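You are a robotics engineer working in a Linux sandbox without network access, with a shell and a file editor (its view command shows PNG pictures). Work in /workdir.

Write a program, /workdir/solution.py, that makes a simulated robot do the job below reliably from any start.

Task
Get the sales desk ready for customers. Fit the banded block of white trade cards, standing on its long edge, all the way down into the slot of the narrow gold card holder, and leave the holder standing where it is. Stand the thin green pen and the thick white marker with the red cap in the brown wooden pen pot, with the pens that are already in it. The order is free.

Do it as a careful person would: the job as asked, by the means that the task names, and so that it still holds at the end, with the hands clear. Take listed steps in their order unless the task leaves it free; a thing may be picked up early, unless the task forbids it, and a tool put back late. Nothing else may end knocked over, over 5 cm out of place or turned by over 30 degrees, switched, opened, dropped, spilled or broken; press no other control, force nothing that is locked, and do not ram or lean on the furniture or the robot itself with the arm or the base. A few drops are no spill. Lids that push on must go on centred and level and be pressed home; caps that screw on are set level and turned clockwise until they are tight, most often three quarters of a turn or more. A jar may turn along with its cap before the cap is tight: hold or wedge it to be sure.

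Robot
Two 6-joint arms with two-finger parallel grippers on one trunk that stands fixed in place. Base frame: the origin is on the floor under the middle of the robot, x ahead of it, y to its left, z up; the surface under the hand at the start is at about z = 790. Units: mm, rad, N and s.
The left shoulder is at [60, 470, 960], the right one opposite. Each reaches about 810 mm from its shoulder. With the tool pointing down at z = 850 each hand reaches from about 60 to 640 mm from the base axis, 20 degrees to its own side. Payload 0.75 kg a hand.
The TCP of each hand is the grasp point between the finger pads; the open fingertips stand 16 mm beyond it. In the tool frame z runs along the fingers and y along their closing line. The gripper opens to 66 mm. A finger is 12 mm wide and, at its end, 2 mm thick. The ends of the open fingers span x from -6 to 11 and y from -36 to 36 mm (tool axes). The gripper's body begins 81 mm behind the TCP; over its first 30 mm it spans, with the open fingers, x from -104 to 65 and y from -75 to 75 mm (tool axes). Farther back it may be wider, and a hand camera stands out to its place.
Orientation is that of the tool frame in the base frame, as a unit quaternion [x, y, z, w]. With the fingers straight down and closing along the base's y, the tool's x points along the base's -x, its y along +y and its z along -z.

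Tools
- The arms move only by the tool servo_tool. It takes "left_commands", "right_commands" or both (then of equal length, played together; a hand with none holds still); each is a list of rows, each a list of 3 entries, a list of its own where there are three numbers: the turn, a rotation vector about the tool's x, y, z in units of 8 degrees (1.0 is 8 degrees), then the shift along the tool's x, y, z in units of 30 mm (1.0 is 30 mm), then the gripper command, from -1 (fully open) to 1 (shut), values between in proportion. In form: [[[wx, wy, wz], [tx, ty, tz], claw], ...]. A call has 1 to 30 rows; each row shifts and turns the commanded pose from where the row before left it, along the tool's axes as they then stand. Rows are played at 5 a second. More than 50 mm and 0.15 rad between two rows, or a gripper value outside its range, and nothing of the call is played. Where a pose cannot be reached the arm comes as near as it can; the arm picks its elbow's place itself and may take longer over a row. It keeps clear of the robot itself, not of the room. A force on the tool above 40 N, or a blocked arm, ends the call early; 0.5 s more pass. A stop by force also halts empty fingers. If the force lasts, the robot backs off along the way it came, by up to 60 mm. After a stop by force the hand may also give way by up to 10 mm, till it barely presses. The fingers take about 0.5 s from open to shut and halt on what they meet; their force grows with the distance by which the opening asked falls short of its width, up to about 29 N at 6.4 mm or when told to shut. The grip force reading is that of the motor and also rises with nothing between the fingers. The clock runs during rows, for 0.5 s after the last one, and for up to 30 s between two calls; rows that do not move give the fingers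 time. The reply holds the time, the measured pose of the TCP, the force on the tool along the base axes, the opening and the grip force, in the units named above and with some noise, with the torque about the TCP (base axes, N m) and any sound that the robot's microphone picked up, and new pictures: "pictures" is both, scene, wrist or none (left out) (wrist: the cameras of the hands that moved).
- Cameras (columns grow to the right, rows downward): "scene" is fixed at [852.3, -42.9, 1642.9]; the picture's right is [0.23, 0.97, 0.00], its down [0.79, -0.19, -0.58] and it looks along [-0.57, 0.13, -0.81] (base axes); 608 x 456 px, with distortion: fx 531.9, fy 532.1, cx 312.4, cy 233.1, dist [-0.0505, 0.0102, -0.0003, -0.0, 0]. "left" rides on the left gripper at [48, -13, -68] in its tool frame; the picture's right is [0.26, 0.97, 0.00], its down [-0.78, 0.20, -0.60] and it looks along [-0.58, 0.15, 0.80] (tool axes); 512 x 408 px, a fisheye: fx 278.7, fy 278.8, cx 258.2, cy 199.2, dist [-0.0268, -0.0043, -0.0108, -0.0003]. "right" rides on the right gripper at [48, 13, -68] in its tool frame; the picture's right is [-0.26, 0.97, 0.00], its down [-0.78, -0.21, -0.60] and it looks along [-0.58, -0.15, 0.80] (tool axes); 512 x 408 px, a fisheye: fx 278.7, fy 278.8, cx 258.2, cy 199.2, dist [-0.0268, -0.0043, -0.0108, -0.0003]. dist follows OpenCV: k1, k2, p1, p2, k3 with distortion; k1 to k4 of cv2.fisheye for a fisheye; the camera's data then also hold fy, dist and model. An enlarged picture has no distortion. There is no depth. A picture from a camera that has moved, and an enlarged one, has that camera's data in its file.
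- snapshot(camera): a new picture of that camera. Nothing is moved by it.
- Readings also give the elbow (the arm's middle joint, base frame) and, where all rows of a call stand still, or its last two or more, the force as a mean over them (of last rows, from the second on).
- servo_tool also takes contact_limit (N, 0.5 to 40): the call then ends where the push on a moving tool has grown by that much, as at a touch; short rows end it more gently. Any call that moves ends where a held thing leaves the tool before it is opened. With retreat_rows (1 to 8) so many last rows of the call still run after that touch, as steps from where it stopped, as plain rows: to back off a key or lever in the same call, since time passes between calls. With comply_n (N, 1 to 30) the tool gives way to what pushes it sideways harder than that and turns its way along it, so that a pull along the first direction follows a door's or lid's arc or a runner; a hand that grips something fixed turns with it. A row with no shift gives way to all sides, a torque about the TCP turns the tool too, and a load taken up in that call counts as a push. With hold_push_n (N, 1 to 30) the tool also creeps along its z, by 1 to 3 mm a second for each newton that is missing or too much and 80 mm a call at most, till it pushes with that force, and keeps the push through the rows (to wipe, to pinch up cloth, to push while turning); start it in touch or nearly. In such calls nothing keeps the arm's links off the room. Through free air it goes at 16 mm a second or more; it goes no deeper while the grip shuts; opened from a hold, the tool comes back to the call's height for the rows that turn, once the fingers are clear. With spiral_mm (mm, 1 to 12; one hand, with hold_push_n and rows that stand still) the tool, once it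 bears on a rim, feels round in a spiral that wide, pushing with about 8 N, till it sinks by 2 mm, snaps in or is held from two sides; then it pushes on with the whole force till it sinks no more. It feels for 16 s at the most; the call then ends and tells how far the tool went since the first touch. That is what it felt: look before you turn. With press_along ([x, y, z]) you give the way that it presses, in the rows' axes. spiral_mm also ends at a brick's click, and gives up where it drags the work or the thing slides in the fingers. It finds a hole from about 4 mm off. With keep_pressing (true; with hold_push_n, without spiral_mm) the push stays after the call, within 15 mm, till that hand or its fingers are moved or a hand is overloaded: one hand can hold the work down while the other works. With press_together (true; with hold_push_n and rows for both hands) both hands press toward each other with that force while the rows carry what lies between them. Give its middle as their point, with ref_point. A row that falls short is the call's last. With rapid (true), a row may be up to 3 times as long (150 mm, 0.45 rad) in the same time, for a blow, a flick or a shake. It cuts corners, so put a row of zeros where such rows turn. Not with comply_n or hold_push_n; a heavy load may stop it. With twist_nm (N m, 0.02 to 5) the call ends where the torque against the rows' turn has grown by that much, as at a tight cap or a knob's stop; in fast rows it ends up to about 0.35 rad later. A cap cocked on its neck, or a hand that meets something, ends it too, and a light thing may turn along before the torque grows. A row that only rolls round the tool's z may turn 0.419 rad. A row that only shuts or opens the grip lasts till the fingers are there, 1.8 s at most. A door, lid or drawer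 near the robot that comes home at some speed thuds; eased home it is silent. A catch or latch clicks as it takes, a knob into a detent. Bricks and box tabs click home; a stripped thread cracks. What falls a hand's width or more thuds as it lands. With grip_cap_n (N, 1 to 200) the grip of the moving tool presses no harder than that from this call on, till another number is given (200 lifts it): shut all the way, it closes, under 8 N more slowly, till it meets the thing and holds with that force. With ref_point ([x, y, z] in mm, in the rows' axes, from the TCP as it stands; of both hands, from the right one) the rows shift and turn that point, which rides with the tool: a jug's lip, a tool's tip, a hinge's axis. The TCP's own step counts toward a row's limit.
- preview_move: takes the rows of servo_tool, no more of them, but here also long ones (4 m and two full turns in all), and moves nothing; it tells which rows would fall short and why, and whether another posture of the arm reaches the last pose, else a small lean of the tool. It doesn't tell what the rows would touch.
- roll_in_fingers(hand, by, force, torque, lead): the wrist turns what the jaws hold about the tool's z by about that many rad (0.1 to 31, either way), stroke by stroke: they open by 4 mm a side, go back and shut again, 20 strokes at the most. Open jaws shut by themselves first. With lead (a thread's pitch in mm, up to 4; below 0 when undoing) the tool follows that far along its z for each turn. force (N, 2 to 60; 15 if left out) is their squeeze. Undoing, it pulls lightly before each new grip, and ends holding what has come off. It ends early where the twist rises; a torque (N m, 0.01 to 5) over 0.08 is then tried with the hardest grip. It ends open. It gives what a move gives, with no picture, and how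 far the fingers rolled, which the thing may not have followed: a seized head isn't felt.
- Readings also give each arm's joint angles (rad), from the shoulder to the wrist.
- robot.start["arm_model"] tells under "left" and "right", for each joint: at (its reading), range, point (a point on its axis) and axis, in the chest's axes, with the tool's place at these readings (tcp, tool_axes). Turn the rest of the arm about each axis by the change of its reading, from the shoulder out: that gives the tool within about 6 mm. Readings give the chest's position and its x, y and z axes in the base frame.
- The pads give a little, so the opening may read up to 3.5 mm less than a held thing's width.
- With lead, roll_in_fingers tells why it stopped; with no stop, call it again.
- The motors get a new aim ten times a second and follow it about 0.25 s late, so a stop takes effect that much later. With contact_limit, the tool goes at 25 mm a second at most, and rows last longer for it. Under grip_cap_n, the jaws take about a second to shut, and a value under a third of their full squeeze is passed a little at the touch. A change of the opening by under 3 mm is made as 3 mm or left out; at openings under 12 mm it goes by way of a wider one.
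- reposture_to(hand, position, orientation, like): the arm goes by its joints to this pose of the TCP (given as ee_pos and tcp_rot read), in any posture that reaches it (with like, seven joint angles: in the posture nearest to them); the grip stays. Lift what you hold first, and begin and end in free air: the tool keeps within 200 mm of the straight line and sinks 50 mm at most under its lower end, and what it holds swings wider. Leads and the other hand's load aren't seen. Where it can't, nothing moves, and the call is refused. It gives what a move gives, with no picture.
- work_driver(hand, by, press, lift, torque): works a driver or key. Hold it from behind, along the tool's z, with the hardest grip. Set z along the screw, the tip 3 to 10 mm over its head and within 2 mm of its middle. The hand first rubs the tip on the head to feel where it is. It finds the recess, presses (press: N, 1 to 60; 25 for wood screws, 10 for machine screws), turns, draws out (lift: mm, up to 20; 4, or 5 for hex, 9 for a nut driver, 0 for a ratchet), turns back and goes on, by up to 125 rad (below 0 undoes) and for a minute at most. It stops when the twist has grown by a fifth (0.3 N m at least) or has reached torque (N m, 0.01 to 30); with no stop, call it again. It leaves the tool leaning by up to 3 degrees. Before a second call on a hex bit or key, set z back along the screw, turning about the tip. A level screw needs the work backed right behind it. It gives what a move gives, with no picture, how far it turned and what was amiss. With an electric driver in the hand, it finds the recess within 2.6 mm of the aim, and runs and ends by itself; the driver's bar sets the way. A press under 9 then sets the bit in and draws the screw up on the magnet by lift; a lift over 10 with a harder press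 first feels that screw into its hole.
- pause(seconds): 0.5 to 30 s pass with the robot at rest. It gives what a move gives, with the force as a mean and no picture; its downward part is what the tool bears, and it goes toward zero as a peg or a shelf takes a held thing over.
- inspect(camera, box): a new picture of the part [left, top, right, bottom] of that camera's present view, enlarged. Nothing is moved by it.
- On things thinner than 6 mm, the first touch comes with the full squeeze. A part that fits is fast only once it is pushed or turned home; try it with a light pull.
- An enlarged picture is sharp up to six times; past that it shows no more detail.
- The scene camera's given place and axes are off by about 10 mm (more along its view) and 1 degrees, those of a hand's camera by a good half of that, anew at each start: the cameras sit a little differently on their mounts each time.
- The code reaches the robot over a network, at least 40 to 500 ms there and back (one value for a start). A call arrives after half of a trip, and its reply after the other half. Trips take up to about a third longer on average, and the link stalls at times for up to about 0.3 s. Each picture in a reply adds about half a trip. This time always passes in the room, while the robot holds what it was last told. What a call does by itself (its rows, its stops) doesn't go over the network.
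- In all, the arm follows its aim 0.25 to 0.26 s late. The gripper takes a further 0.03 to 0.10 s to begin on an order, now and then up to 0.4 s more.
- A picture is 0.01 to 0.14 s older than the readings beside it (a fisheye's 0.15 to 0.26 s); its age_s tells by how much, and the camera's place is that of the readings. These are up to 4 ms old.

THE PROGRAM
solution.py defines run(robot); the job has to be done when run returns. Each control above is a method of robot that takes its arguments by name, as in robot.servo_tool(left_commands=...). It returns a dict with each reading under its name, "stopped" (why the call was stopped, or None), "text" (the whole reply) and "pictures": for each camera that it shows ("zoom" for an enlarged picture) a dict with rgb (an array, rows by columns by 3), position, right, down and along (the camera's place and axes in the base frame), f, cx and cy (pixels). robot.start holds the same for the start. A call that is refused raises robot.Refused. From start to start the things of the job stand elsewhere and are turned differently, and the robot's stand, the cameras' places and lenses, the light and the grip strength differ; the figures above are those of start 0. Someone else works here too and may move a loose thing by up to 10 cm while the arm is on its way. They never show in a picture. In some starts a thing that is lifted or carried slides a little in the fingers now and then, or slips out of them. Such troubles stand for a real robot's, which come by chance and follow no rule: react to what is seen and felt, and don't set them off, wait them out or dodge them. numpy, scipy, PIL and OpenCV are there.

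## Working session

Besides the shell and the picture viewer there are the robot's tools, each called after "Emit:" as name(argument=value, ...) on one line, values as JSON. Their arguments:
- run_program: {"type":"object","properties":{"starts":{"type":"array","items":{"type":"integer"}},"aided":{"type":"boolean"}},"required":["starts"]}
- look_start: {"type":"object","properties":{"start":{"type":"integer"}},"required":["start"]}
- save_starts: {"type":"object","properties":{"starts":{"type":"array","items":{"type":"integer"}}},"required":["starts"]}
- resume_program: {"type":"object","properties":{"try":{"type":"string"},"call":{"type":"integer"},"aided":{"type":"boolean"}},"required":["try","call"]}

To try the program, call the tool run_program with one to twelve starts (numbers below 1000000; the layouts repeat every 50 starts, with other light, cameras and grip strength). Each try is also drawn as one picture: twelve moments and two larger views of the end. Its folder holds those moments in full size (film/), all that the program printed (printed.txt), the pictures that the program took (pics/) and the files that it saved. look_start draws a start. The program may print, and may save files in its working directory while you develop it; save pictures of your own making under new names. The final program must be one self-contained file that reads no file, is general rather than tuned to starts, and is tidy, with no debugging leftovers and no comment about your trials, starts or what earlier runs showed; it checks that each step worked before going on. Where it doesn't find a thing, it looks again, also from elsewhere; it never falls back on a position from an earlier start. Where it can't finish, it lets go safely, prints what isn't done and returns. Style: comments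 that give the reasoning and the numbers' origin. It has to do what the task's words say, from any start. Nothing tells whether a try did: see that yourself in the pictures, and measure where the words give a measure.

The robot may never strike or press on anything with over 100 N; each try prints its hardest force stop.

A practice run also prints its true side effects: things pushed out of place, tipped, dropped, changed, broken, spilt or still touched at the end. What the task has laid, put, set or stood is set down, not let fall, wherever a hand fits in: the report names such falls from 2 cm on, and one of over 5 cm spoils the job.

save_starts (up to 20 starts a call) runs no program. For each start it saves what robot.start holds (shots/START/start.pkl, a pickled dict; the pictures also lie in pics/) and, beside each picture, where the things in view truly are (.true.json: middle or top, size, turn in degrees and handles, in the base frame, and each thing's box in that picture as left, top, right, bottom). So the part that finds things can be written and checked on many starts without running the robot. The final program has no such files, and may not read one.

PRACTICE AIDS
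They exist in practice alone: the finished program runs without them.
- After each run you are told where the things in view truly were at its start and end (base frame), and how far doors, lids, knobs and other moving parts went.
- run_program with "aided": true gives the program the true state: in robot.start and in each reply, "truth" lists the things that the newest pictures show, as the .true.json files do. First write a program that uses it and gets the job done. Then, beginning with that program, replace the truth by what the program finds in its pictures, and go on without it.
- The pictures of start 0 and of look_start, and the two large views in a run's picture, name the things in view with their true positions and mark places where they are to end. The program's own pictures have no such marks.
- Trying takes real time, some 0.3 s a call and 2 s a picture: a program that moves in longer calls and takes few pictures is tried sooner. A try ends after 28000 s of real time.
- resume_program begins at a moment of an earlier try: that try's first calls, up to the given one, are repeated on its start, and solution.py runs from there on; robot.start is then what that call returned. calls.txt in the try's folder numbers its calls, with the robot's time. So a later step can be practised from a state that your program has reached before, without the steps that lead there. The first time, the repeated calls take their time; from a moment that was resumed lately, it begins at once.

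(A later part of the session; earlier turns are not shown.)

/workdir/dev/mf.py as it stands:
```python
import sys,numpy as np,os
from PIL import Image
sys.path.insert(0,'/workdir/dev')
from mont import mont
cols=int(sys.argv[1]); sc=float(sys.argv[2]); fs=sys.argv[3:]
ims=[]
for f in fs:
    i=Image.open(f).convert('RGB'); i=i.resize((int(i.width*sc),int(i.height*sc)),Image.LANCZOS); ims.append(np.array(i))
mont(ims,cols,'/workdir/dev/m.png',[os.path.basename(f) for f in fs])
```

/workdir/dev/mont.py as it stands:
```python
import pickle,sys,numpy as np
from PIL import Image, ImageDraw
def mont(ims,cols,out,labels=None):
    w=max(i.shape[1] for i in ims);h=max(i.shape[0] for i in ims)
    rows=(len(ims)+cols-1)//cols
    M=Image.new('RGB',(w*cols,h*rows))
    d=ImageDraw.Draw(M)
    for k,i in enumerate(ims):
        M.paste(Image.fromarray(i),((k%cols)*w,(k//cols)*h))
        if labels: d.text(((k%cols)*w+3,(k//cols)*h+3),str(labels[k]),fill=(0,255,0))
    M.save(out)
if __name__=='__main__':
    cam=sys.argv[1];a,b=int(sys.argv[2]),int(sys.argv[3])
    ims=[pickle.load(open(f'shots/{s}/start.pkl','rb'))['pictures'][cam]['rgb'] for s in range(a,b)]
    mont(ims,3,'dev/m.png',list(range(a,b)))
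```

View /workdir/dev/m.png

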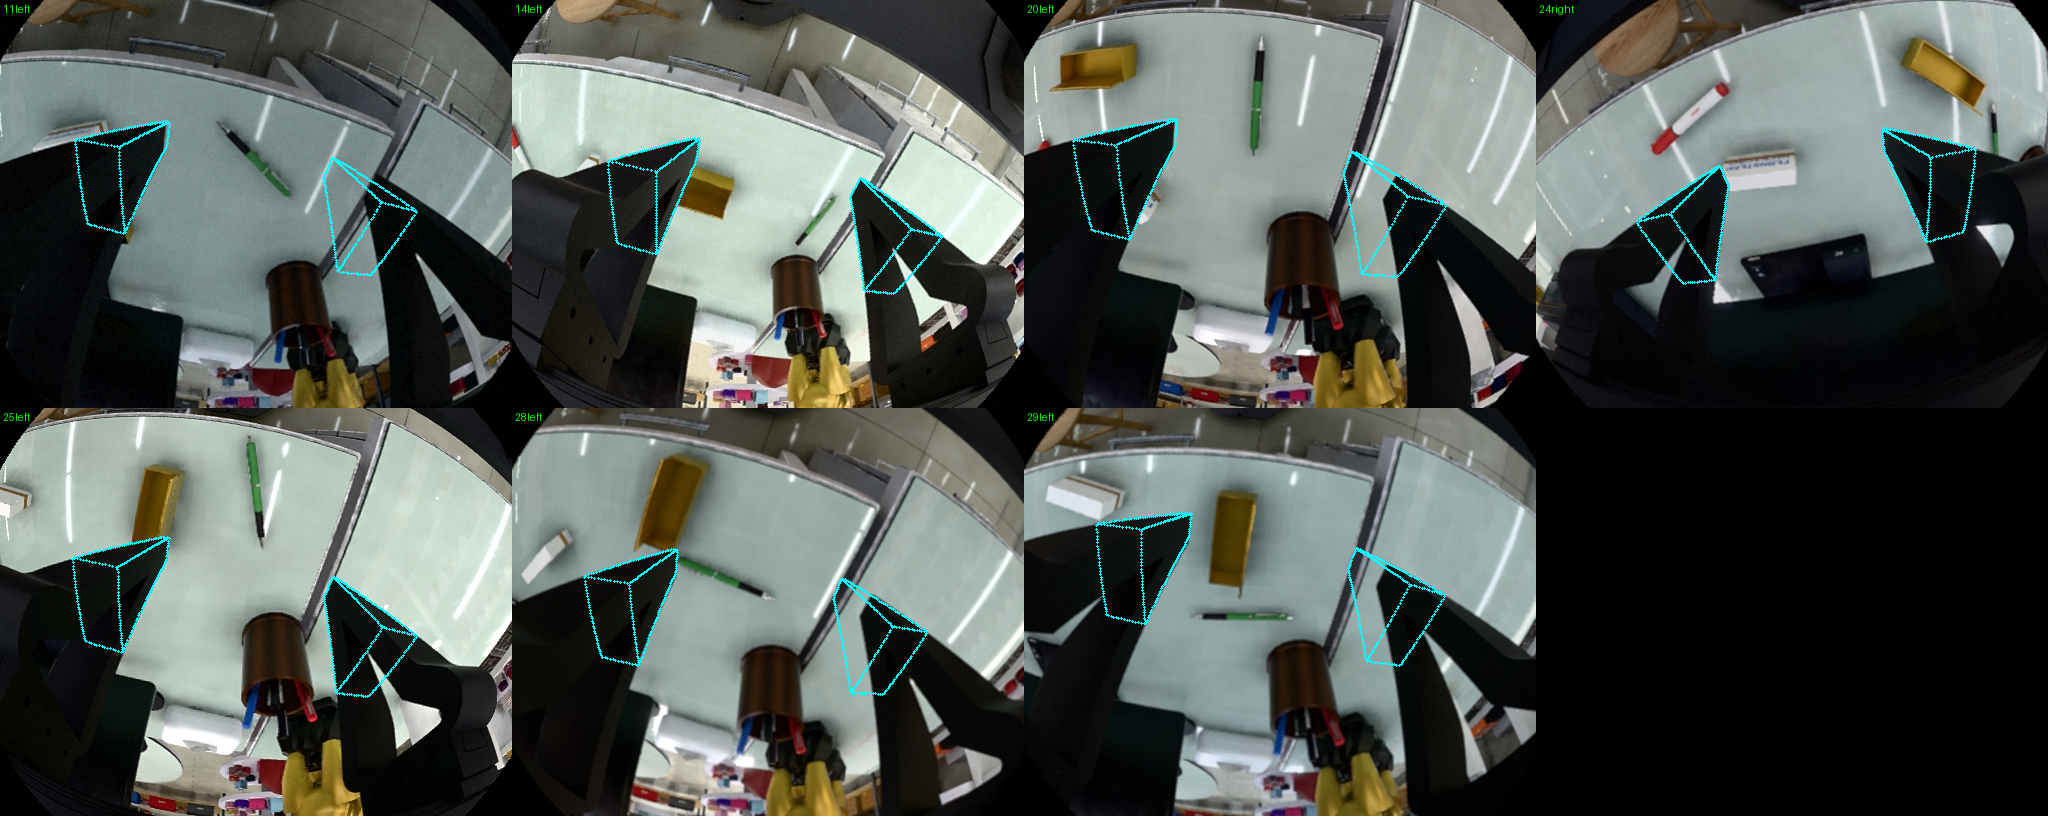

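```bash
cd /workdir; for s in 2 21 5; do echo == $s; grep -v "hidden\|#[0-9]* " runs/009_start$s/dev.txt | sed -n '7,200p' | cut -c1-200; done
```

```text
== 2
[52 92s] PLAN cards 11.8 r 1.8 p[ 492. -207.  845.] tilt40 hd132 q[  36.   92. -119.] | HOME r 10.0 p[546.  -8. 848.] tilt42 hd9 q[-33.  53.  37.]
[58 108s] grip right 44 -> 43.9
[61 113s] lowered right [-1.2  0.6 -0.3] 0.4deg F [5.0, 1.9, 5.2] misses 0.6/-0 0.6/-1 1.3/-0
[63 115s] grip right 0 -> 18.9
[75 131s] lowered right [ 1.3 -1.6  1.2] 0.4deg F [0.8, 1.7, 4.6] misses 1.2/-2 1.1/-3 0.9/-1 2.1/1
[84 140s] lowered right [-0.1  1.5  1.4] 0.4deg F [3.1, 3.9, 5.6] misses 0.6/1 1.4/-0 1.5/0 0.8/-0 1.5/1
[86 142s] grip right 27 -> 26.9
[88 146s] LET GO cards [ 1.5 -4.8 34.8]
[97 152s] IS_HOME cards True [ 4.  -1.1 32.6]
[107 165s] POTPENS 18-30 111-153 186-231 291-294 doubt 1.80078125
[107 165s] PLAN marker 26.6 r 0.2 p[ 533. -405.  808.] tilt15 hd20 q[  5.  42. -17.] | relay r 26.4 p[461. -62. 808.] tilt15 hd-30 q[-15.  76.  84.]
[113 183s] grip right 41 -> 40.9
[116 187s] lowered right [ 0.6 -0.7  0.2] 0.2deg F [3.4, 0.5, 5.4] misses 0.9/1 2.1/1 2.5/1 0.8/-0 1.0/0
[118 189s] grip right 0 -> 15.6
[130 205s] lowered right [-0.1  0.8 -0.4] 0.1deg F [3.4, 5.4, 5.6] misses 1.0/-1 1.0/-3 0.7/-0 1.7/-4 0.3/3 0.5/2 0.8/-0
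[132 207s] grip right 41 -> 41.4
[134 210s] LET GO marker False
[134 210s] IS_HOME marker False [-148.7 -344.2    8.5]
[139 211s] POTPENS 18-30 111-153 186-231 291-294 doubt 1.5283203125
[139 211s] PLAN marker 19.4 l 2.3 p[452. -58. 803.] tilt45 hd-30 q[ -44.   31. -118.] | HOME l 17.1 p[678. 247. 932.] tilt45 hd-10 q[-10.  59.  14.]
[146 238s] grip left 41 -> 40.9
[149 242s] lowered left [-1.  -1.6  1.2] 0.3deg F [-2.5, 4.3, 6.5] misses 1.5/-1 0.7/-1 1.2/-1 1.0/-1 1.9/1
[151 244s] grip left 0 -> 15.6
[165 266s] lowered left [-0.1  0.7 -1.2] 0.2deg F [17.3, -5.7, 7.1] misses 1.9/-2 1.3/-4 1.1/-1 0.8/-1 1.4/-0 0.7/-1
[176 278s] lowered left [-0.1  0.4  1.4] 0.2deg F [4.2, -1.7, 6.4] misses 1.2/-2 1.3/2 0.6/-1 1.1/-4 0.7/0 0.9/-0 0.4/1
[178 280s] grip left 24 -> 24.6
[180 284s] LET GO marker [26.5 -8.7 77. ]
[189 290s] IS_HOME marker True [26.5 -8.7 77. ]
[200 307s] POTPENS 21-30 111-135 192-228 279-291 doubt 2.734375
[200 307s] PLAN pen 19.9 l 5.7 p[512.  85. 805.] tilt30 hd22 q[-31.  66. -97.] | HOME l 14.2 p[658. 279. 926.] tilt58 hd29 q[-53.  68.  71.]
[206 326s] grip left 34 -> 34.0
[209 330s] lowered left [ 1.2 -1.3  1.6] 0.3deg F [1.5, -3.6, 5.2] misses 1.2/1 1.6/2 2.3/-1 1.6/-3 1.8/2
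[211 332s] grip left 0 -> 7.8
[223 352s] lowered left [ 0.4 -3.  -1.8] 0.5deg F [4.4, -3.0, 5.0] misses 1.0/2 2.1/-3 1.1/1 3.0/-2
[235] PRINT Setback: the left hand is held up on its way down.
[237 371s] ONWARD True l 14.2 p[659. 277. 927.] tilt59 hd29 q[-54.  68.  71.]
[247 383s] lowered left [-0.1  0.7 -0.2] 0.4deg F [24.1, -15.6, 3.0] misses 0.8/1 0.4/-2 1.4/1 1.0/0 1.2/0 0.6/-1 0.5/0 3.4/17 1.5/-7 1.0/-1 0.6/1 1.0/0 0.7/-0
[257] PRINT Setback: the left hand is held up on its way down.
[259 401s] ONWARD True l 3.7 p[622. 273. 927.] tilt63 hd-40 q[ 54.  32. -64.]
[270 415s] lowered left [-0.3 -1.1  0.2] 0.3deg F [1.5, 1.4, 5.4] misses 2.0/-2 0.4/-0 0.3/-0 1.7/-1 1.1/-0 3.9/15 1.1/-7 0.9/-1 1.2/-2 1.1/1 1.2/0
[280 426s] lowered left [ 0.5 -0.9 -0.1] 0.3deg F [2.4, -0.5, 5.9] misses 1.5/2 0.9/-0 0.8/-1 1.9/-2 1.2/2 1.1/-0
[282 428s] grip left 17 -> 16.8
[284 432s] LET GO pen [-25.1   8.3  79.9]
[293 438s] IS_HOME pen True [-25.1   8.3  79.9]
[302 446s] IS_HOME cards True [ 3.2  1.7 30.1]
[312 455s] IS_HOME marker True [26.5 -8.7 77. ]
[314] PRINT The cards: in the holder.
[314] PRINT The marker: in the pot.
[314] PRINT The pen: in the pot.
[314 462s] END real 1356 cpu 76 MB 295
== 21
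[48 87s] PLAN cards 18.7 r 1.1 p[ 556. -188.  842.] tilt30 hd-11 q[ -29.   51. -117.] | relay r 17.6 p[480.   6. 842.] tilt30 hd90 q[ 25.  62. 124.]
[52 101s] grip right 44 -> 43.9
[55 106s] lowered right [-1.   1.7 -1.7] 0.2deg F [1.6, 1.9, 5.3] misses 1.3/-2 1.1/-0 2.0/-2
[57 108s] grip right 0 -> 19.1
[67 128s] lowered right [-1.1 -0.9  0.5] 0.4deg F [-1.4, -2.0, 4.6] misses 0.5/0 1.9/-1 1.2/-3 1.5/-1 1.4/1
[69 131s] grip right 44 -> 44.1
[71 134s] LET GO cards False
[71 134s] IS_HOME cards False [ -35.6 -129.6   28.6]
[76 135s] PLAN cards 9.2 l 0.5 p[478.  44. 845.] tilt20 hd-90 q[ 16.  68. -54.] | HOME l 8.7 p[510. 149. 849.] tilt24 hd27 q[-24.  70.  44.]
[83 154s] grip left 44 -> 43.9
[85 157s] lowered left [ 0.  -1.1 -0.2] 0.1deg F [2.7, -3.1, 5.4] misses 1.3/2 1.0/2 1.0/-1 1.1/-0
[87 159s] grip left 0 -> 19.1
[88 162s] STOPPED servo_tool stopped in row 7 (left hand): the held thing left the tool; the commanded pose is now the measured one
[88] PRINT Setback: the left arm was stopped: stopped in row 7 (left hand): the held thing left the tool; the commanded pose is now the measured one.
[90 165s] grip left 22 -> 22.0
[99 173s] PLAN cards 8.8 l 0.5 p[476.  48. 844.] tilt10 hd-89 q[  7.  79. 133.] | HOME l 8.3 p[511. 149. 848.] tilt16 hd47 q[ -16.   84. -142.]
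[103 187s] grip left 44 -> 43.6
[105 190s] lowered left [ 0.3 -0.9  1.6] 0.1deg F [3.9, -2.9, 4.6] misses 2.0/-4 1.0/2
[107 192s] grip left 0 -> 19.1
[117 210s] lowered left [-0.3  0.6 -0.9] 0.2deg F [13.5, -12.7, 1.3] misses 1.5/-1 0.6/-1
[124 216s] lowered left [-1.  -0.5 -0.2] 0.2deg F [2.5, -3.3, 4.4] misses 2.2/2 1.2/1 1.1/-0
[126 219s] grip left 27 -> 27.0
[128 223s] LET GO cards [-0.6 -4.5 35.3]
[137 231s] IS_HOME cards True [-2.3 -0.3 31.4]
[147 245s] POTPENS 18-27 108-114 180-228 291-294 doubt 2.8231201171875
[147 245s] PLAN marker 22.5 r 0.2 p[ 534. -111.  807.] tilt15 hd6 q[  -9.   63. -143.] | relay r 22.3 p[511. -95. 806.] tilt15 hd105 q[ 15.  75. 107.]
[153 264s] grip right 41 -> 41.0
[156 267s] lowered right [0.5 0.7 0.4] 0.1deg F [2.2, 3.1, 6.7] misses 1.2/0 0.7/-0 1.5/-1 0.7/-1 0.9/0
[158 270s] grip right 0 -> 15.7
[169 291s] lowered right [-0.6 -1.5  0.6] 0.3deg F [-3.9, -4.5, 5.3] misses 0.6/-1 1.3/1 1.5/-2 1.4/1 1.6/1
[171 293s] grip right 41 -> 41.7
[173 297s] LET GO marker False
[173 297s] IS_HOME marker False [-155.9 -388.8    8.7]
[176 297s] hunt failed holder scene
[176 297s] hunt failed holder scene
[187 310s] POTPENS 18-27 108-114 180-228 291-294 doubt 2.815155029296875
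[187 310s] PLAN marker 15.0 l 1.9 p[494. -33. 807.] tilt45 hd-75 q[ 43.  34. -62.] | HOME l 13.1 p[667. 325. 928.] tilt45 hd-30 q[ 18.  55. 154.]
[194 324s] PLAN marker 22.6 r 0.3 p[ 536. -173.  806.] tilt15 hd106 q[15. 73. 97.] | relay r 22.3 p[511. -95. 806.] tilt15 hd105 q[ 15.  75. 107.]
[200 346s] grip right 41 -> 41.7
[202 349s] lowered right [-0.1  0.1 -0.7] 0.1deg F [1.7, -0.7, 7.5] misses 1.8/2 0.7/1 1.2/-4 0.2/-1
[204 351s] grip right 0 -> 15.7
[213 362s] lowered right [-0.1 -0.5  0.7] 0.4deg F [5.4, 2.1, 8.4] misses 0.8/1 0.8/0 0.9/-1 0.7/1
[215 364s] grip right 41 -> 41.7
[217 368s] LET GO marker False
[217 368s] IS_HOME marker False [-155.5 -385.     8.8]
[223 368s] hunt failed holder scene
[223 368s] hunt failed holder scene
[234 382s] POTPENS 18-27 108-114 180-228 291-294 doubt 2.8131637573242188
[234 382s] PLAN marker 15.0 l 1.9 p[493. -31. 807.] tilt45 hd-75 q[ 44.  34. -63.] | HOME l 13.1 p[667. 325. 928.] tilt45 hd-30 q[ 18.  55. 154.]
[240 396s] grip left 41 -> 41.0
[242 399s] lowered left [ 1.2  0.5 -0. ] 0.2deg F [-2.2, 3.3, 6.6] misses 1.4/4 1.3/-1 2.4/-9 1.3/-0
[244 401s] grip left 0 -> 15.9
[257 421s] lowered left [1.1 0.8 0.5] 0.5deg F [12.4, -1.0, 5.9] misses 0.7/-4 1.4/1 1.6/0 1.3/4 1.4/1
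[267 432s] lowered left [-0.4 -0.4 -0.5] 0.3deg F [1.9, -0.6, 5.3] misses 1.5/-5 0.3/2 1.2/-1 0.6/-1 1.4/-1 0.6/-1
[269 435s] grip left 24 -> 24.7
[271 438s] LET GO marker [ 9.6 24.  76.7]
[281 449s] IS_HOME marker True [ 9.6 24.  76.7]
[292 466s] POTPENS 21-27 69-72 108-114 177-210 291-297 doubt 6.11328125
[292 466s] PLAN pen 11.8 l 4.4 p[459. 297. 807.] tilt45 hd-132 q[  36.   89. -135.] | HOME l 7.4 p[678. 286. 929.] tilt45 hd0 q[ -17.   59. -156.]
[298 481s] grip left 34 -> 34.1
[301 485s] lowered left [0.6 0.1 1.8] 0.4deg F [3.4, 0.2, 5.0] misses 1.2/2 1.0/-1 0.9/-2 1.0/-1 0.7/2
[303 487s] grip left 0 -> 11.1
[317 507s] lowered left [-1.2  0.  -1.1] 0.4deg F [28.0, -10.7, 5.1] misses 0.7/-2 1.9/-5 1.6/-2 1.4/1 0.3/-1 1.2/-1
[327 518s] lowered left [-0.3 -0.5  0.5] 0.2deg F [3.7, -2.6, 5.7] misses 0.7/-2 0.8/1 0.6/1 2.1/-1 1.3/0 0.6/0
[329 521s] grip left 17 -> 16.9
[331 524s] LET GO pen [ 27.5 -10.1  80.2]
[342 535s] hunt failed pen scene
[343 535s] hunt failed pen left
[344 535s] hunt failed pen right
[344 535s] hunt failed pen scene
[344 535s] hunt failed pen left
[344 535s] hunt failed pen right
[344] PRINT The pen: let go in the pot, but not seen there or anywhere else.
[344 535s] IS_HOME pen True [ 27.5 -10.1  80.2]
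[352 542s] IS_HOME cards True [-0.9  3.2 29.4]
[360 549s] IS_HOME marker True [ 9.6 24.  76.7]
[362] PRINT The cards: in the holder.
[362] PRINT The marker: in the pot.
[362] PRINT The pen: in the pot.
[362 557s] END real 1472 cpu 77 MB 339
== 5
   left off [-1.  -0.8  0.5  2.2  1.6  2.1] mount [ 51.4 -13.1 -66.1] 
   right off [ 0.5 -0.6  0.6  0.1  0.   0.1] mount [ 40.8   8.8 -62.7]
[59 94s] hunt failed pot scene
[59 94s] hunt failed pot scene
[67 105s] hunt failed pot scene
[69 105s] PLAN cards 8.7 r 0.1 p[ 544. -135.  845.] tilt10 hd38 q[ 1. 72. -5.] | HOME r 8.6 p[423. -87. 849.] tilt13 hd168 q[ 10.  93. -87.]
[75 119s] grip right 44 -> 44.0
[77 122s] lowered right [-0.7  0.5 -0.9] 0.3deg F [1.3, 0.1, 4.7] misses 2.2/-5 0.9/-1
[79 124s] grip right 0 -> 18.9
[87 132s] ONWARD True r 4.6 p[425. -87. 862.] tilt13 hd151 q[ 12.  90. -89.]
[96 143s] lowered right [-0.   0.6  1.1] 0.3deg F [-5.3, -3.9, 2.5] misses 0.4/-2 0.5/-2 0.7/1
[103 150s] lowered right [-0.  -0.1  0.2] 0.3deg F [3.3, 3.5, 6.9] misses 0.7/2 0.7/0 0.7/0
[105 152s] grip right 27 -> 26.8
[107 156s] LET GO cards [-0.  -2.2 30.8]
[115 163s] IS_HOME cards True [-0.4 -1.9 30.2]
[120 163s] hunt failed pot scene
[120 163s] hunt failed pot scene
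[127 172s] hunt failed pot scene
[147 211s] POTPENS 12-24 111-120 150-153 186-225 291-294 doubt 2.15625
[147 211s] PLAN marker 28.8 r 0.3 p[ 532. -229.  807.] tilt15 hd-78 q[-14.  80. -67.] | relay r 28.5 p[ 526. -120.  806.] tilt15 hd105 q[ 15.  75. 104.]
[153 225s] grip right 41 -> 40.9
[156 229s] lowered right [-2.6 -1.9 -0.4] 0.7deg F [-10.0, -5.4, 6.8] misses 0.9/1 0.4/0 1.3/-1 1.6/0 3.2/-0
[158 231s] grip right 0 -> 15.6
[169 252s] lowered right [-2.3  0.2 -0.3] 0.7deg F [-7.5, -5.7, 5.1] misses 2.0/-1 2.2/-2 1.2/-2 0.8/-1 2.3/-0
[171 255s] grip right 41 -> 41.8
[173 259s] LET GO marker False
[173 259s] IS_HOME marker False [-149.  -263.3    9.4]
[179 260s] hunt failed pot scene
[179 260s] hunt failed pot scene
[189 274s] hunt failed pot scene
[207 308s] POTPENS 12-27 108-117 168-219 237-237 252-252 282-294 312-315 doubt 3.28125
[207 308s] PLAN marker 19.1 l 2.3 p[493.  -2. 808.] tilt45 hd-74 q[ 48.  32. -68.] | HOME l 16.8 p[657. 232. 926.] tilt45 hd-30 q[  9.  54. 167.]
[214 328s] PLAN marker 21.3 l 4.5 p[507. -79. 808.] tilt45 hd-74 q[ 32.  41. -46.] | HOME l 16.8 p[657. 232. 926.] tilt45 hd-30 q[  9.  54. 167.]
[218 341s] grip left 41 -> 40.9
[220 344s] lowered left [ 0.5 -1.   1.3] 0.1deg F [5.9, -7.1, 4.7] misses 1.1/1 0.9/-1 1.1/-2 1.1/1
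[222 347s] grip left 0 -> 19.1
[235 369s] lowered left [ 0.6 -0.5 -0.1] 0.3deg F [11.4, -3.5, 3.1] misses 0.9/1 2.0/4 1.2/3 1.2/3 0.7/-0
[245 382s] lowered left [-0.3 -1.8 -0.8] 0.4deg F [5.0, -2.7, 6.8] misses 0.8/-1 0.5/2 0.7/-1 1.1/1 1.7/0 1.8/-1
[247 384s] grip left 24 -> 24.6
[249 388s] LET GO marker [ 8.6 23.2 76.2]
[259 398s] IS_HOME marker True [ 8.6 23.2 76.2]
[264 398s] hunt failed pot scene
[264 398s] hunt failed pot scene
[272 410s] hunt failed pot scene
[290 443s] POTPENS 15-24 111-117 180-234 261-261 291-294 doubt 3.62890625
[290 443s] PLAN pen 20.7 l 5.5 p[525. 101. 805.] tilt30 hd-73 q[ 28.  45. 123.] | HOME l 15.2 p[669. 188. 927.] tilt60 hd0 q[-41.  46.  49.]
[297 464s] grip left 34 -> 34.1
[301 470s] lowered left [1.4 1.2 2.7] 0.2deg F [-15.6, 11.8, 7.8] misses 0.9/1 1.8/-1 2.8/-3 1.2/-2 1.1/2 1.8/3
[303 472s] grip left 0 -> 7.9
[315 491s] lowered left [-0.4 -0.   0.7] 0.3deg F [27.2, -18.9, 3.7] misses 2.3/-5 1.5/-3 1.6/-1 0.6/1
[326 505s] lowered left [-0.3  0.2  1.3] 0.2deg F [4.4, -3.0, 5.6] misses 0.4/-2 1.2/-1 1.1/0 0.8/1 0.3/-1 1.1/1 0.4/1
[328 507s] grip left 17 -> 16.7
[330 510s] LET GO pen [ 26.8 -14.   80.5]
[339 517s] IS_HOME pen True [ 26.8 -14.   80.5]
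[348 527s] IS_HOME cards True [-0.3 -1.6 29.4]
[358 538s] IS_HOME marker True [ 8.6 23.2 76.2]
[360] PRINT The cards: in the holder.
[360] PRINT The marker: in the pot.
[360] PRINT The pen: in the pot.
[360 545s] END real 1516 cpu 84 MB 337
```

```bash
cd /workdir; grep -v hidden runs/009_start2/dev.txt | awk -F'[[ ]' '$2>=211 && $2<=270' | cut -c1-170; echo; grep -v hidden runs/009_start11/dev.txt | awk -F'[[ ]' '$2>=290 && $2<=330' | cut -c1-170; ls runs/009_start2/film | head -20; cat dev/tr2.py
```

```text
[211 332s] grip left 0 -> 7.8
[216 345s] #77 pot/scene True q 0.90/0.92/0.99 mv 1,0 sg 1.1 sh 0.77 n 113 res 3 f72 at [657. 256. 847.] yaw 0 err [-5.9  5.8  0.3]
[217 345s] #78 pot/right True q 0.85/0.90/1.00 mv 9,0 sg 4.2 sh 0.74 n 100 res 7 f72 at [657. 256. 847.] yaw 0 err [-6.   5.6  0.3]
[218 345s] #79 pen/left True q 0.91/0.92/0.52 mv 5,-10 sg 4.1 sh 1.00 n 49 res 1 f360 at [ 668.  282. 1029.] yaw 53 err [-2.9 10.4 -1.3]
[219 345s] #80 pen/scene True q 0.69/0.65/0.84 mv 7,-2 sg 1.7 sh 0.99 n 89 res 4 f360 at [ 667.  282. 1030.] yaw 72 err [-4.1 10.  -0.4]
[220 345s] #81 pen/right True q 0.68/0.73/0.83 mv 0,-1 sg 1.5 sh 0.91 n 64 res 1 f360 at [ 667.  281. 1030.] yaw 74 err [-4.3  9.  -0. ]
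[223 352s] lowered left [ 0.4 -3.  -1.8] 0.5deg F [4.4, -3.0, 5.0] misses 1.0/2 2.1/-3 1.1/1 3.0/-2
[225 352s] #82 pen/left True q 0.92/0.96/0.57 mv 2,-9 sg 4.1 sh 0.96 n 47 res 0 f366 at [669. 279. 987.] yaw 43 err [-5.   8.  -0.4]
[226 352s] #83 pen/scene True q 0.69/0.65/0.83 mv 2,-3 sg 1.5 sh 1.00 n 89 res 3 f366 at [670. 279. 987.] yaw 60 err [-4.4  8.2  0.1]
[227 352s] #84 pen/right True q 0.77/0.78/0.82 mv 6,1 sg 1.1 sh 0.94 n 67 res 8 f366 at [670. 279. 987.] yaw 62 err [-3.9  7.6  0.4]
[235] PRINT Setback: the left hand is held up on its way down.
[237 371s] ONWARD True l 14.2 p[659. 277. 927.] tilt59 hd29 q[-54.  68.  71.]
[239 376s] #85 pot/scene True q 0.90/0.92/0.99 mv 1,0 sg 1.0 sh 0.79 n 112 res 4 f72 at [659. 255. 847.] yaw 0 err [-4.3  4.9  0.2]
[240 376s] #86 pot/right True q 0.88/0.92/1.00 mv 4,0 sg 0.9 sh 0.71 n 100 res 7 f72 at [659. 255. 847.] yaw 0 err [-4.4  4.6  0.2]
[241 376s] #87 pen/left True q 0.91/0.93/0.54 mv 5,-9 sg 4.1 sh 1.00 n 49 res 0 f372 at [ 673.  279. 1018.] yaw 60 err [-4.3  9.5 -0.4]
[242 376s] #88 pen/scene True q 0.68/0.61/0.84 mv 4,-2 sg 1.5 sh 1.00 n 91 res 3 f372 at [ 673.  279. 1018.] yaw 91 err [-4.3  9.4  0.2]
[243 376s] #89 pen/right True q 0.76/0.76/0.82 mv 3,0 sg 1.0 sh 0.86 n 62 res 5 f372 at [ 673.  279. 1018.] yaw 93 err [-4.2  8.9  0.4]
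[247 383s] lowered left [-0.1  0.7 -0.2] 0.4deg F [24.1, -15.6, 3.0] misses 0.8/1 0.4/-2 1.4/1 1.0/0 1.2/0 0.6/-1 0.5/0 3.4/17 1.5/-7 1.0/-1 0.6/1 1.0/0 0.7/-0
[249 384s] #90 pen/left True q 0.92/0.92/0.54 mv 5,-8 sg 4.1 sh 0.94 n 46 res 0 f378 at [667. 281. 989.] yaw 52 err [-4.9  7.9  1.1]
[250 384s] #91 pen/scene True q 0.71/0.64/0.84 mv 2,-3 sg 1.5 sh 0.99 n 90 res 3 f378 at [667. 281. 989.] yaw 71 err [-4.5  8.   1.1]
[251 384s] #92 pen/right True q 0.75/0.76/0.82 mv 2,0 sg 1.0 sh 0.93 n 62 res 1 f378 at [668. 281. 989.] yaw 71 err [-4.2  8.1  0.9]
[257] PRINT Setback: the left hand is held up on its way down.
[259 401s] ONWARD True l 3.7 p[622. 273. 927.] tilt63 hd-40 q[ 54.  32. -64.]
[262 407s] #93 pot/scene True q 0.90/0.92/0.99 mv 2,0 sg 1.0 sh 0.82 n 121 res 4 f72 at [659. 254. 847.] yaw 0 err [-4.1  4.5  0.2]
[263 407s] #94 pot/right True q 0.88/0.93/1.00 mv 2,0 sg 0.9 sh 0.76 n 106 res 3 f72 at [659. 254. 847.] yaw 0 err [-4.1  4.4  0.2]
[264 407s] #95 pen/left True q 0.93/0.91/0.54 mv 2,-8 sg 4.1 sh 0.98 n 51 res 0 f390 at [ 634.  268. 1033.] yaw 154 err [-1.4  8.9 -1.4]
[265 407s] #96 pen/scene True q 0.87/0.83/0.99 mv 2,0 sg 1.7 sh 0.84 n 84 res 1 f390 at [ 633.  268. 1034.] yaw 147 err [-2.4  8.9  0. ]
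[266 407s] #97 pen/right True q 0.81/0.75/0.92 mv 1,-1 sg 1.3 sh 0.97 n 72 res 2 f390 at [ 633.  268. 1034.] yaw 146 err [-2.3  8.6 -0.2]
[270 415s] lowered left [-0.3 -1.1  0.2] 0.3deg F [1.5, 1.4, 5.4] misses 2.0/-2 0.4/-0 0.3/-0 1.7/-1 1.1/-0 3.9/15 1.1/-7 0.9/-1 1.2/-2 1.1/1 1.2/0

[290 500s] grip left 0 -> 15.8
[295 513s] #107 pot/scene True q 0.73/0.84/0.95 mv 2,0 sg 1.3 sh 0.67 n 79 res 6 f72 at [655. 255. 848.] yaw 0 err [-7.7  4.9  1. ]
[296 513s] #108 pot/right True q 0.87/0.92/1.00 mv 3,0 sg 4.9 sh 0.67 n 90 res 2 f72 at [655. 255. 848.] yaw 0 err [-7.8  4.9  1. ]
[297 513s] #109 marker/left True q 0.77/0.90/0.56 mv 4,3 sg 4.4 sh 0.81 n 52 res 0 f540 at [ 663.  281. 1024.] yaw -140 err [-10.2  -0.9   0.5]
[298 513s] #110 marker/right True q 0.86/0.92/0.87 mv 3,-1 sg 2.0 sh 0.89 n 89 res 4 f540 at [ 664.  280. 1026.] yaw -125 err [-9.3 -2.   2.9]
[301 521s] lowered left [ 0.1  0.3 -1.1] 0.3deg F [26.0, -5.7, 5.3] misses 0.5/2 2.4/-2 0.6/-2 0.7/-1
[303 522s] #111 marker/left True q 0.77/0.94/0.56 mv 2,0 sg 4.4 sh 0.82 n 53 res 0 f546 at [664. 279. 985.] yaw -138 err [-9.8 -1.5  3. ]
[304 522s] #112 marker/right True q 0.84/0.95/0.88 mv 1,-1 sg 1.7 sh 0.80 n 90 res 2 f546 at [664. 279. 986.] yaw -127 err [-9.6 -2.1  3.8]
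[306] PRINT Setback: the left hand is held up on its way down.
[308 530s] ONWARD True l 13.7 p[661. 284. 932.] tilt45 hd-23 q[ 6. 52. -5.]
[310 536s] #113 pot/scene True q 0.73/0.85/0.95 mv 2,0 sg 1.3 sh 0.65 n 72 res 9 f72 at [655. 254. 848.] yaw 0 err [-6.5  5.5  0.9]
[311 536s] #114 pot/right True q 0.88/0.93/1.00 mv 2,0 sg 0.7 sh 0.72 n 103 res 3 f72 at [655. 254. 848.] yaw 0 err [-6.6  5.4  0.9]
[312 536s] #115 marker/left True q 0.74/0.94/0.56 mv 7,-0 sg 4.4 sh 0.80 n 51 res 0 f552 at [ 664.  281. 1019.] yaw -132 err [-8.8 -2.6  3.5]
[313 536s] #116 marker/right True q 0.84/0.92/0.88 mv 1,0 sg 1.6 sh 0.83 n 82 res 4 f552 at [ 664.  281. 1019.] yaw -130 err [-9.  -2.9  4.1]
[318 545s] lowered left [-0.1 -1.4  1.3] 0.3deg F [24.9, -6.8, 4.7] misses 3.4/7 2.3/5 1.7/-5 1.5/-4 0.8/2 0.8/-2 1.1/-2 1.4/1
[320 546s] #117 marker/left True q 0.78/0.95/0.56 mv 2,1 sg 4.4 sh 0.83 n 54 res 0 f558 at [665. 276. 986.] yaw -115 err [-9.  -2.6  2.8]
[321 546s] #118 marker/right True q 0.85/0.95/0.87 mv 1,0 sg 1.5 sh 0.81 n 92 res 2 f558 at [665. 276. 987.] yaw -115 err [-9.3 -2.7  3.9]
[326 556s] STOPPED servo_tool stopped in row 5 (left hand): the held thing left the tool; the commanded pose is now the measured one
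[326] PRINT Setback: the left arm was stopped: stopped in row 5 (left hand): the held thing left the tool; the commanded pose is now the measured one.
[328 559s] grip left 22 -> 22.0
[329 559s] #119 holder/scene True q 0.96/0.99/1.00 mv 4,0 sg 1.1 sh 0.90 n 285 res 65 f402 at [619. -75. 817.] yaw 101 err [-8.1  0.5  0.1]
[330 559s] #120 pot/scene False q 0.15/0.67/0.55 mv 19,0 
00_0s.png
01_24s.png
02_45s.png
03_71s.png
04_99s.png
05_124s.png
06_160s.png
07_196s.png
08_257s.png
09_323s.png
10_378s.png
11_462s.png
import sys,pickle;sys.path.insert(0,'/workdir/dev')
from sol import *
np.set_printoptions(precision=1,suppress=True,linewidth=200,sign=' ')
L=pickle.load(open(f'runs/{sys.argv[1]}/log.pkl','rb'));a,b,side=int(sys.argv[2]),int(sys.argv[3]),sys.argv[4]
st=L[0][2];ch=Chain(side,st);aim=from_quaternion(st[side+'_tcp_rot'],st[side+'_ee_pos']);q0=None
print(ch.upper,ch.fore,ch.hand,ch.bend/DEG,ch.low/DEG,ch.high/DEG)
for i,(n,k,r) in enumerate(L):
    if isinstance(r,str): continue
    rows=k.get(side+'_commands',[])
    for w,t,c in rows: aim=aim@twist(np.r_[np.array(w)*8*DEG,np.array(t)*30])
    if r.get('stopped') and rows: aim=from_quaternion(r[side+'_tcp_rot'],r[side+'_ee_pos'])
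    if side+'_ee_pos' not in r or n=='snapshot': continue
    q=np.array(r[side+'_joint angles'])[Chain.REAL]
    w=aim[:3,3]-aim[:3,2]*ch.hand-ch.shoulder
    if a<=i<=b: print(i,n[:3],len(rows),'q',q/DEG,'spare %.1f'%(ch.upper+ch.fore-np.linalg.norm(w)),'aim-read',aim[:3,3]-r[side+'_ee_pos'],'F',np.array(r[side+'_ft_force']).round(), r['text'][:150] if 'short' in r['text'] or 'reach' in r['text'] else '')
```

```bash
cd /workdir; o=runs/009_start2/ov; python3 dev/mf.py 4 1 $o/077.jpg $o/078.jpg $o/082.jpg $o/083.jpg $o/084.jpg $o/090.jpg $o/091.jpg $o/092.jpg; python3 dev/tr2.py 009_start2 226 258 left | cut -c1-170
```

```text
305.8253750099883 300.05354522151544 199.71827657978625 11.231309981679788 [-175. -104.    2. -175. -105. -175.] [ 175.   70.  178.  175.  126.  175.]
228 ser 2 q [ 31.3  37.6  54.5 -54.9  63.   79.3] spare 45.0 aim-read [-4.2  3.4 21.5] F [ 22. -14.   2.] 
229 ser 4 q [ 31.3  38.   57.4 -56.3  61.4  82.3] spare 50.2 aim-read [-0.3 -0.2 -4. ] F [ 4. -3.  6.] 
230 ser 4 q [ 31.3  38.3  59.8 -57.7  60.1  85.2] spare 55.1 aim-read [-0.  -1.2 -6.2] F [ 4. -2.  5.] 
231 ser 4 q [ 31.3  39.1  61.9 -59.2  58.6  88. ] spare 59.4 aim-read [ 0.2 -1.1 -5.4] F [ 3. -2.  6.] 
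232 ser 4 q [ 31.3  40.3  63.1 -60.5  57.4  90.6] spare 63.3 aim-read [-1.1 -0.2 -5.4] F [ 4. -2.  4.] 
233 ser 4 q [ 31.3  41.1  65.2 -62.2  56.   93.5] spare 67.3 aim-read [-0.9 -0.5 -5.3] F [ 3. -3.  5.] 
234 ser 4 q [ 31.3  42.   66.7 -63.5  54.8  96. ] spare 70.1 aim-read [-0.9 -1.6 -5.5] F [ 4. -2.  4.] 
235 ser 4 q [ 31.6  42.4  67.  -65.7  54.3  98.5] spare 72.1 aim-read [ -3.    1.  -22.2] F [-12.   5.  12.] 
236 pau 0 q [ 31.6  42.5  66.9 -65.8  54.3  98.5] spare 72.1 aim-read [ -3.2   1.3 -22.2] F [-10.   4.  13.] 
237 ser 22 q [ 31.6  38.2  48.6 -53.7  65.8  75. ] spare 32.1 aim-read [-0.2 -1.2  0.5] F [-22.  15.  -8.] 
238 ser 1 q [ 31.6  38.3  48.4 -53.5  66.1  74.6] spare 32.8 aim-read [-2.3  0.4 12.8] F [-3.  1. -3.] 
244 ser 3 q [ 31.4  37.6  46.6 -51.4  67.9  71.5] spare 28.2 aim-read [-4.2  2.4 25.3] F [-1.  0. -9.] 
245 ser 3 q [ 31.5  37.6  49.1 -52.5  66.6  73.7] spare 35.0 aim-read [-4.5  1.2 19.1] F [ 25. -16.   6.] 
246 ser 4 q [ 31.5  37.6  51.8 -53.3  65.   76.2] spare 40.4 aim-read [-4.4  1.7 19.8] F [ 24. -16.   4.] 
247 ser 3 q [ 31.5  37.3  55.2 -54.9  63.2  79.9] spare 45.6 aim-read [-3.3  0.2 20.6] F [ 24. -16.   3.] 
248 ser 1 q [ 31.5  37.2  55.4 -55.   63.1  80. ] spare 44.7 aim-read [-1.2 -1.2  8.9] F [-14.   8.  -7.] 
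252 ser 4 q [ 31.4  38.2  57.7 -56.5  61.6  82.8] spare 52.3 aim-read [-1.3 -1.2 -6.5] F [ 3. -3.  6.] 
253 ser 4 q [ 31.5  38.4  61.1 -58.3  59.4  86.6] spare 58.5 aim-read [-1.3 -2.5 -6. ] F [ 1. -0.  6.] 
254 ser 4 q [ 31.5  39.2  63.5 -60.   57.7  89.9] spare 63.3 aim-read [-0.6 -0.6 -5.8] F [ 3. -3.  5.] 
255 ser 4 q [ 31.7  40.6  64.9 -61.6  56.5  92.9] spare 67.1 aim-read [-1.5 -0.5 -6.2] F [ 2. -2.  5.] 
256 ser 4 q [ 31.5  41.8  66.8 -63.8  55.2  96.3] spare 70.7 aim-read [-0.3  1.  -6.1] F [ 2. -2.  4.] 
257 ser 4 q [ 31.9  42.6  66.8 -65.6  54.7  99.1] spare 73.1 aim-read [ -3.7   1.7 -21.6] F [-8.  3. 12.] 
258 pau 0 q [ 31.9  42.6  66.8 -65.7  54.7  99.2] spare 73.1 aim-read [ -3.8   2.  -21.6] F [-7.  4. 11.] 
```

View /workdir/dev/m.png

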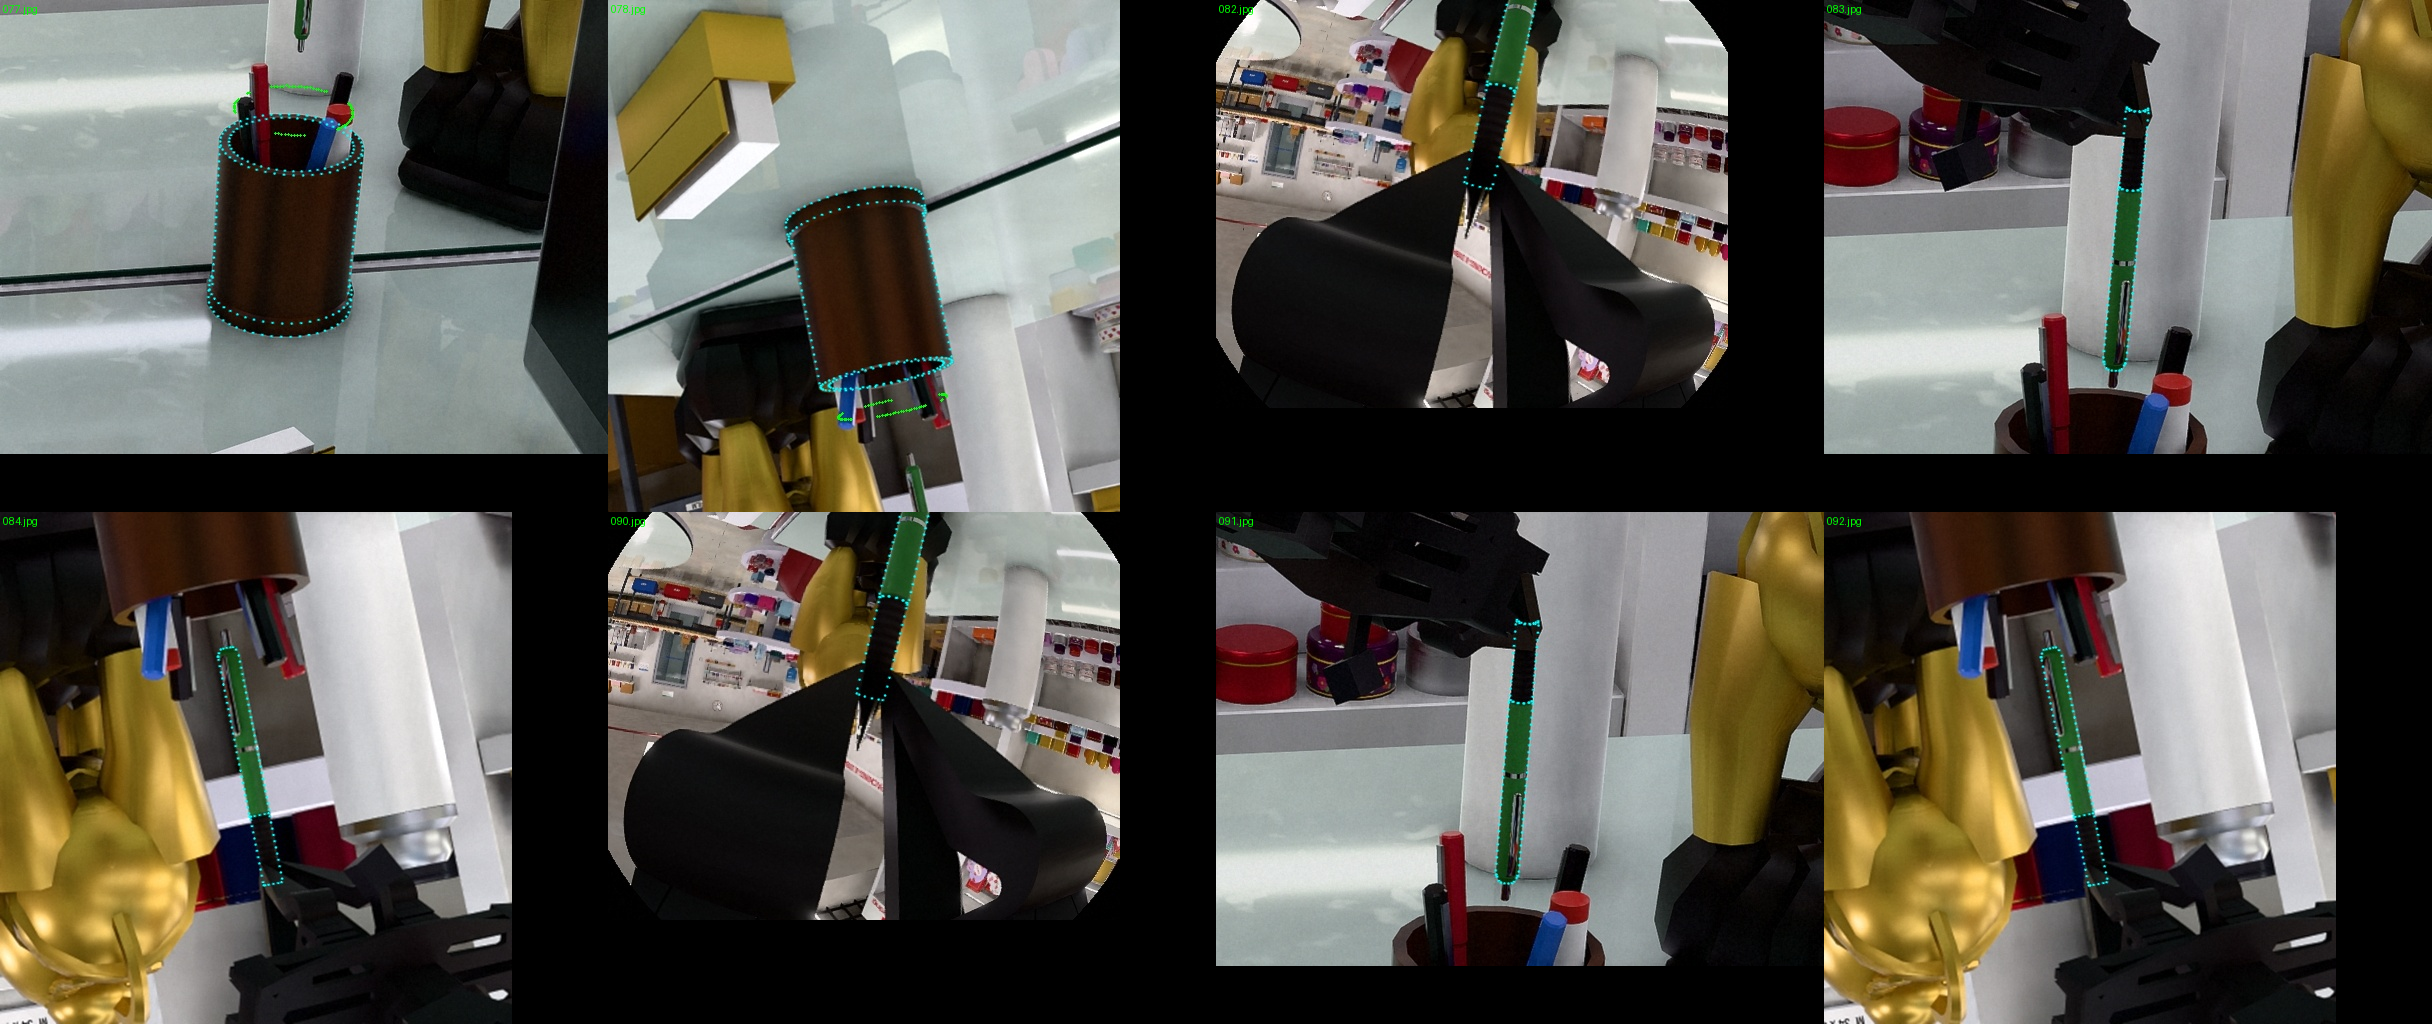

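```bash
cd /workdir; python3 dev/tr2.py 009_start11 300 330 left | cut -c1-170; o=runs/009_start11/ov; python3 dev/mf.py 4 0.8 $o/107.jpg $o/108.jpg $o/111.jpg $o/112.jpg $o/117.jpg $o/118.jpg $o/120.jpg $o/061.jpg $o/062.jpg $o/069.jpg $o/070.jpg $o/060.jpg
```

```text
305.85609361266614 299.95227953792914 199.71667431639253 11.232719216634171 [-175. -104.    2. -175. -105. -175.] [ 175.   70.  178.  175.  126.  175.]
300 ser 4 q [15.4 27.1 60.4  7.  47.1 -7.4] spare 54.7 aim-read [-4.4 -1.7 21.6] F [27. -6.  6.] 
301 ser 4 q [15.4 27.1 64.1  7.6 43.3 -8.4] spare 63.4 aim-read [-4.  -1.8 21.9] F [26. -6.  5.] 
302 ser 1 q [15.5 27.  64.4  7.3 43.3 -8.3] spare 62.3 aim-read [-0.1 -0.8 12.4] F [-9.  2. -8.] 
305 ser 4 q [15.5 27.1 67.4  8.1 38.7 -9.4] spare 72.3 aim-read [ -2.1  -0.1 -13.3] F [18. -6. 14.] 
306 ser 3 q [15.5 27.  67.6  7.  39.2 -8.9] spare 72.8 aim-read [ -3.1  -1.2 -15. ] F [12. -2. 10.] 
307 pau 0 q [15.5 27.  67.6  7.  39.5 -9. ] spare 72.8 aim-read [ -2.2  -1.3 -13.8] F [ 9. -2.  9.] 
308 ser 9 q [15.5 27.2 57.8  5.8 49.8 -7.1] spare 46.9 aim-read [ 2.  -1.9 -1. ] F [-25.   8. -10.] 
309 ser 1 q [15.5 27.3 57.4  5.7 50.3 -7.1] spare 47.8 aim-read [-0.8 -1.8  9.3] F [-3.  2. -2.] 
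314 ser 3 q [15.7 27.6 55.5  5.4 52.1 -7.1] spare 42.6 aim-read [ 1.8 -3.6 -0.3] F [-24.   8. -10.] 
315 ser 2 q [15.8 27.2 55.5  5.1 51.5 -7.5] spare 43.5 aim-read [-4.3 -2.6 21.5] F [28. -6. 10.] 
316 ser 4 q [15.8 27.1 58.6  5.3 49.  -7.5] spare 51.2 aim-read [-4.4 -1.5 20.7] F [27. -8.  8.] 
317 ser 3 q [15.8 27.1 61.5  5.5 46.4 -7.8] spare 57.8 aim-read [-3.9 -1.7 21.1] F [28. -7.  6.] 
318 ser 3 q [15.8 27.  64.   6.5 43.6 -8.7] spare 64.1 aim-read [-3.1  0.  19.5] F [25. -7.  5.] 
319 ser 1 q [15.8 27.  64.5  6.9 42.9 -9.1] spare 63.0 aim-read [-0.6  0.6 10.2] F [10. -3.  2.] 
322 ser 2 q [15.8 26.9 64.4  5.6 43.2 -8.5] spare 62.3 aim-read [-0.1 -1.5 11.9] F [ 3.  0. -0.] 
323 ser 4 q [15.8 27.  66.9  6.7 39.6 -9.4] spare 71.5 aim-read [ -1.   -0.2 -13.3] F [13. -3. 14.] 
324 ser 2 q [15.8 26.8 67.3  6.5 39.5 -9.6] spare 72.0 aim-read [ -1.8   1.2 -16.6] F [18. -5. 15.] 
325 ser 5 q [ 15.4  27.1  70.    6.3  37.1 -10.7] spare 78.8 aim-read [ -1.2  -4.5 -17.1] F [ 4. -0. 11.] 
326 ser 5 q [ 15.9  28.5  72.6   7.4  34.5 -10.1] spare 84.9 aim-read [ 0.  0.  0.] F [-6.  2. -2.] 
327 pau 0 q [ 15.9  28.5  72.6   7.4  34.5 -10.1] spare 84.9 aim-read [-0.1 -0.1 -0.2] F [-6.  1. -2.] 
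328 ser 2 q [ 15.9  28.5  72.6   7.4  34.5 -10.1] spare 84.9 aim-read [-0.2 -0.1 -0.3] F [-2. -0. -1.] 
```

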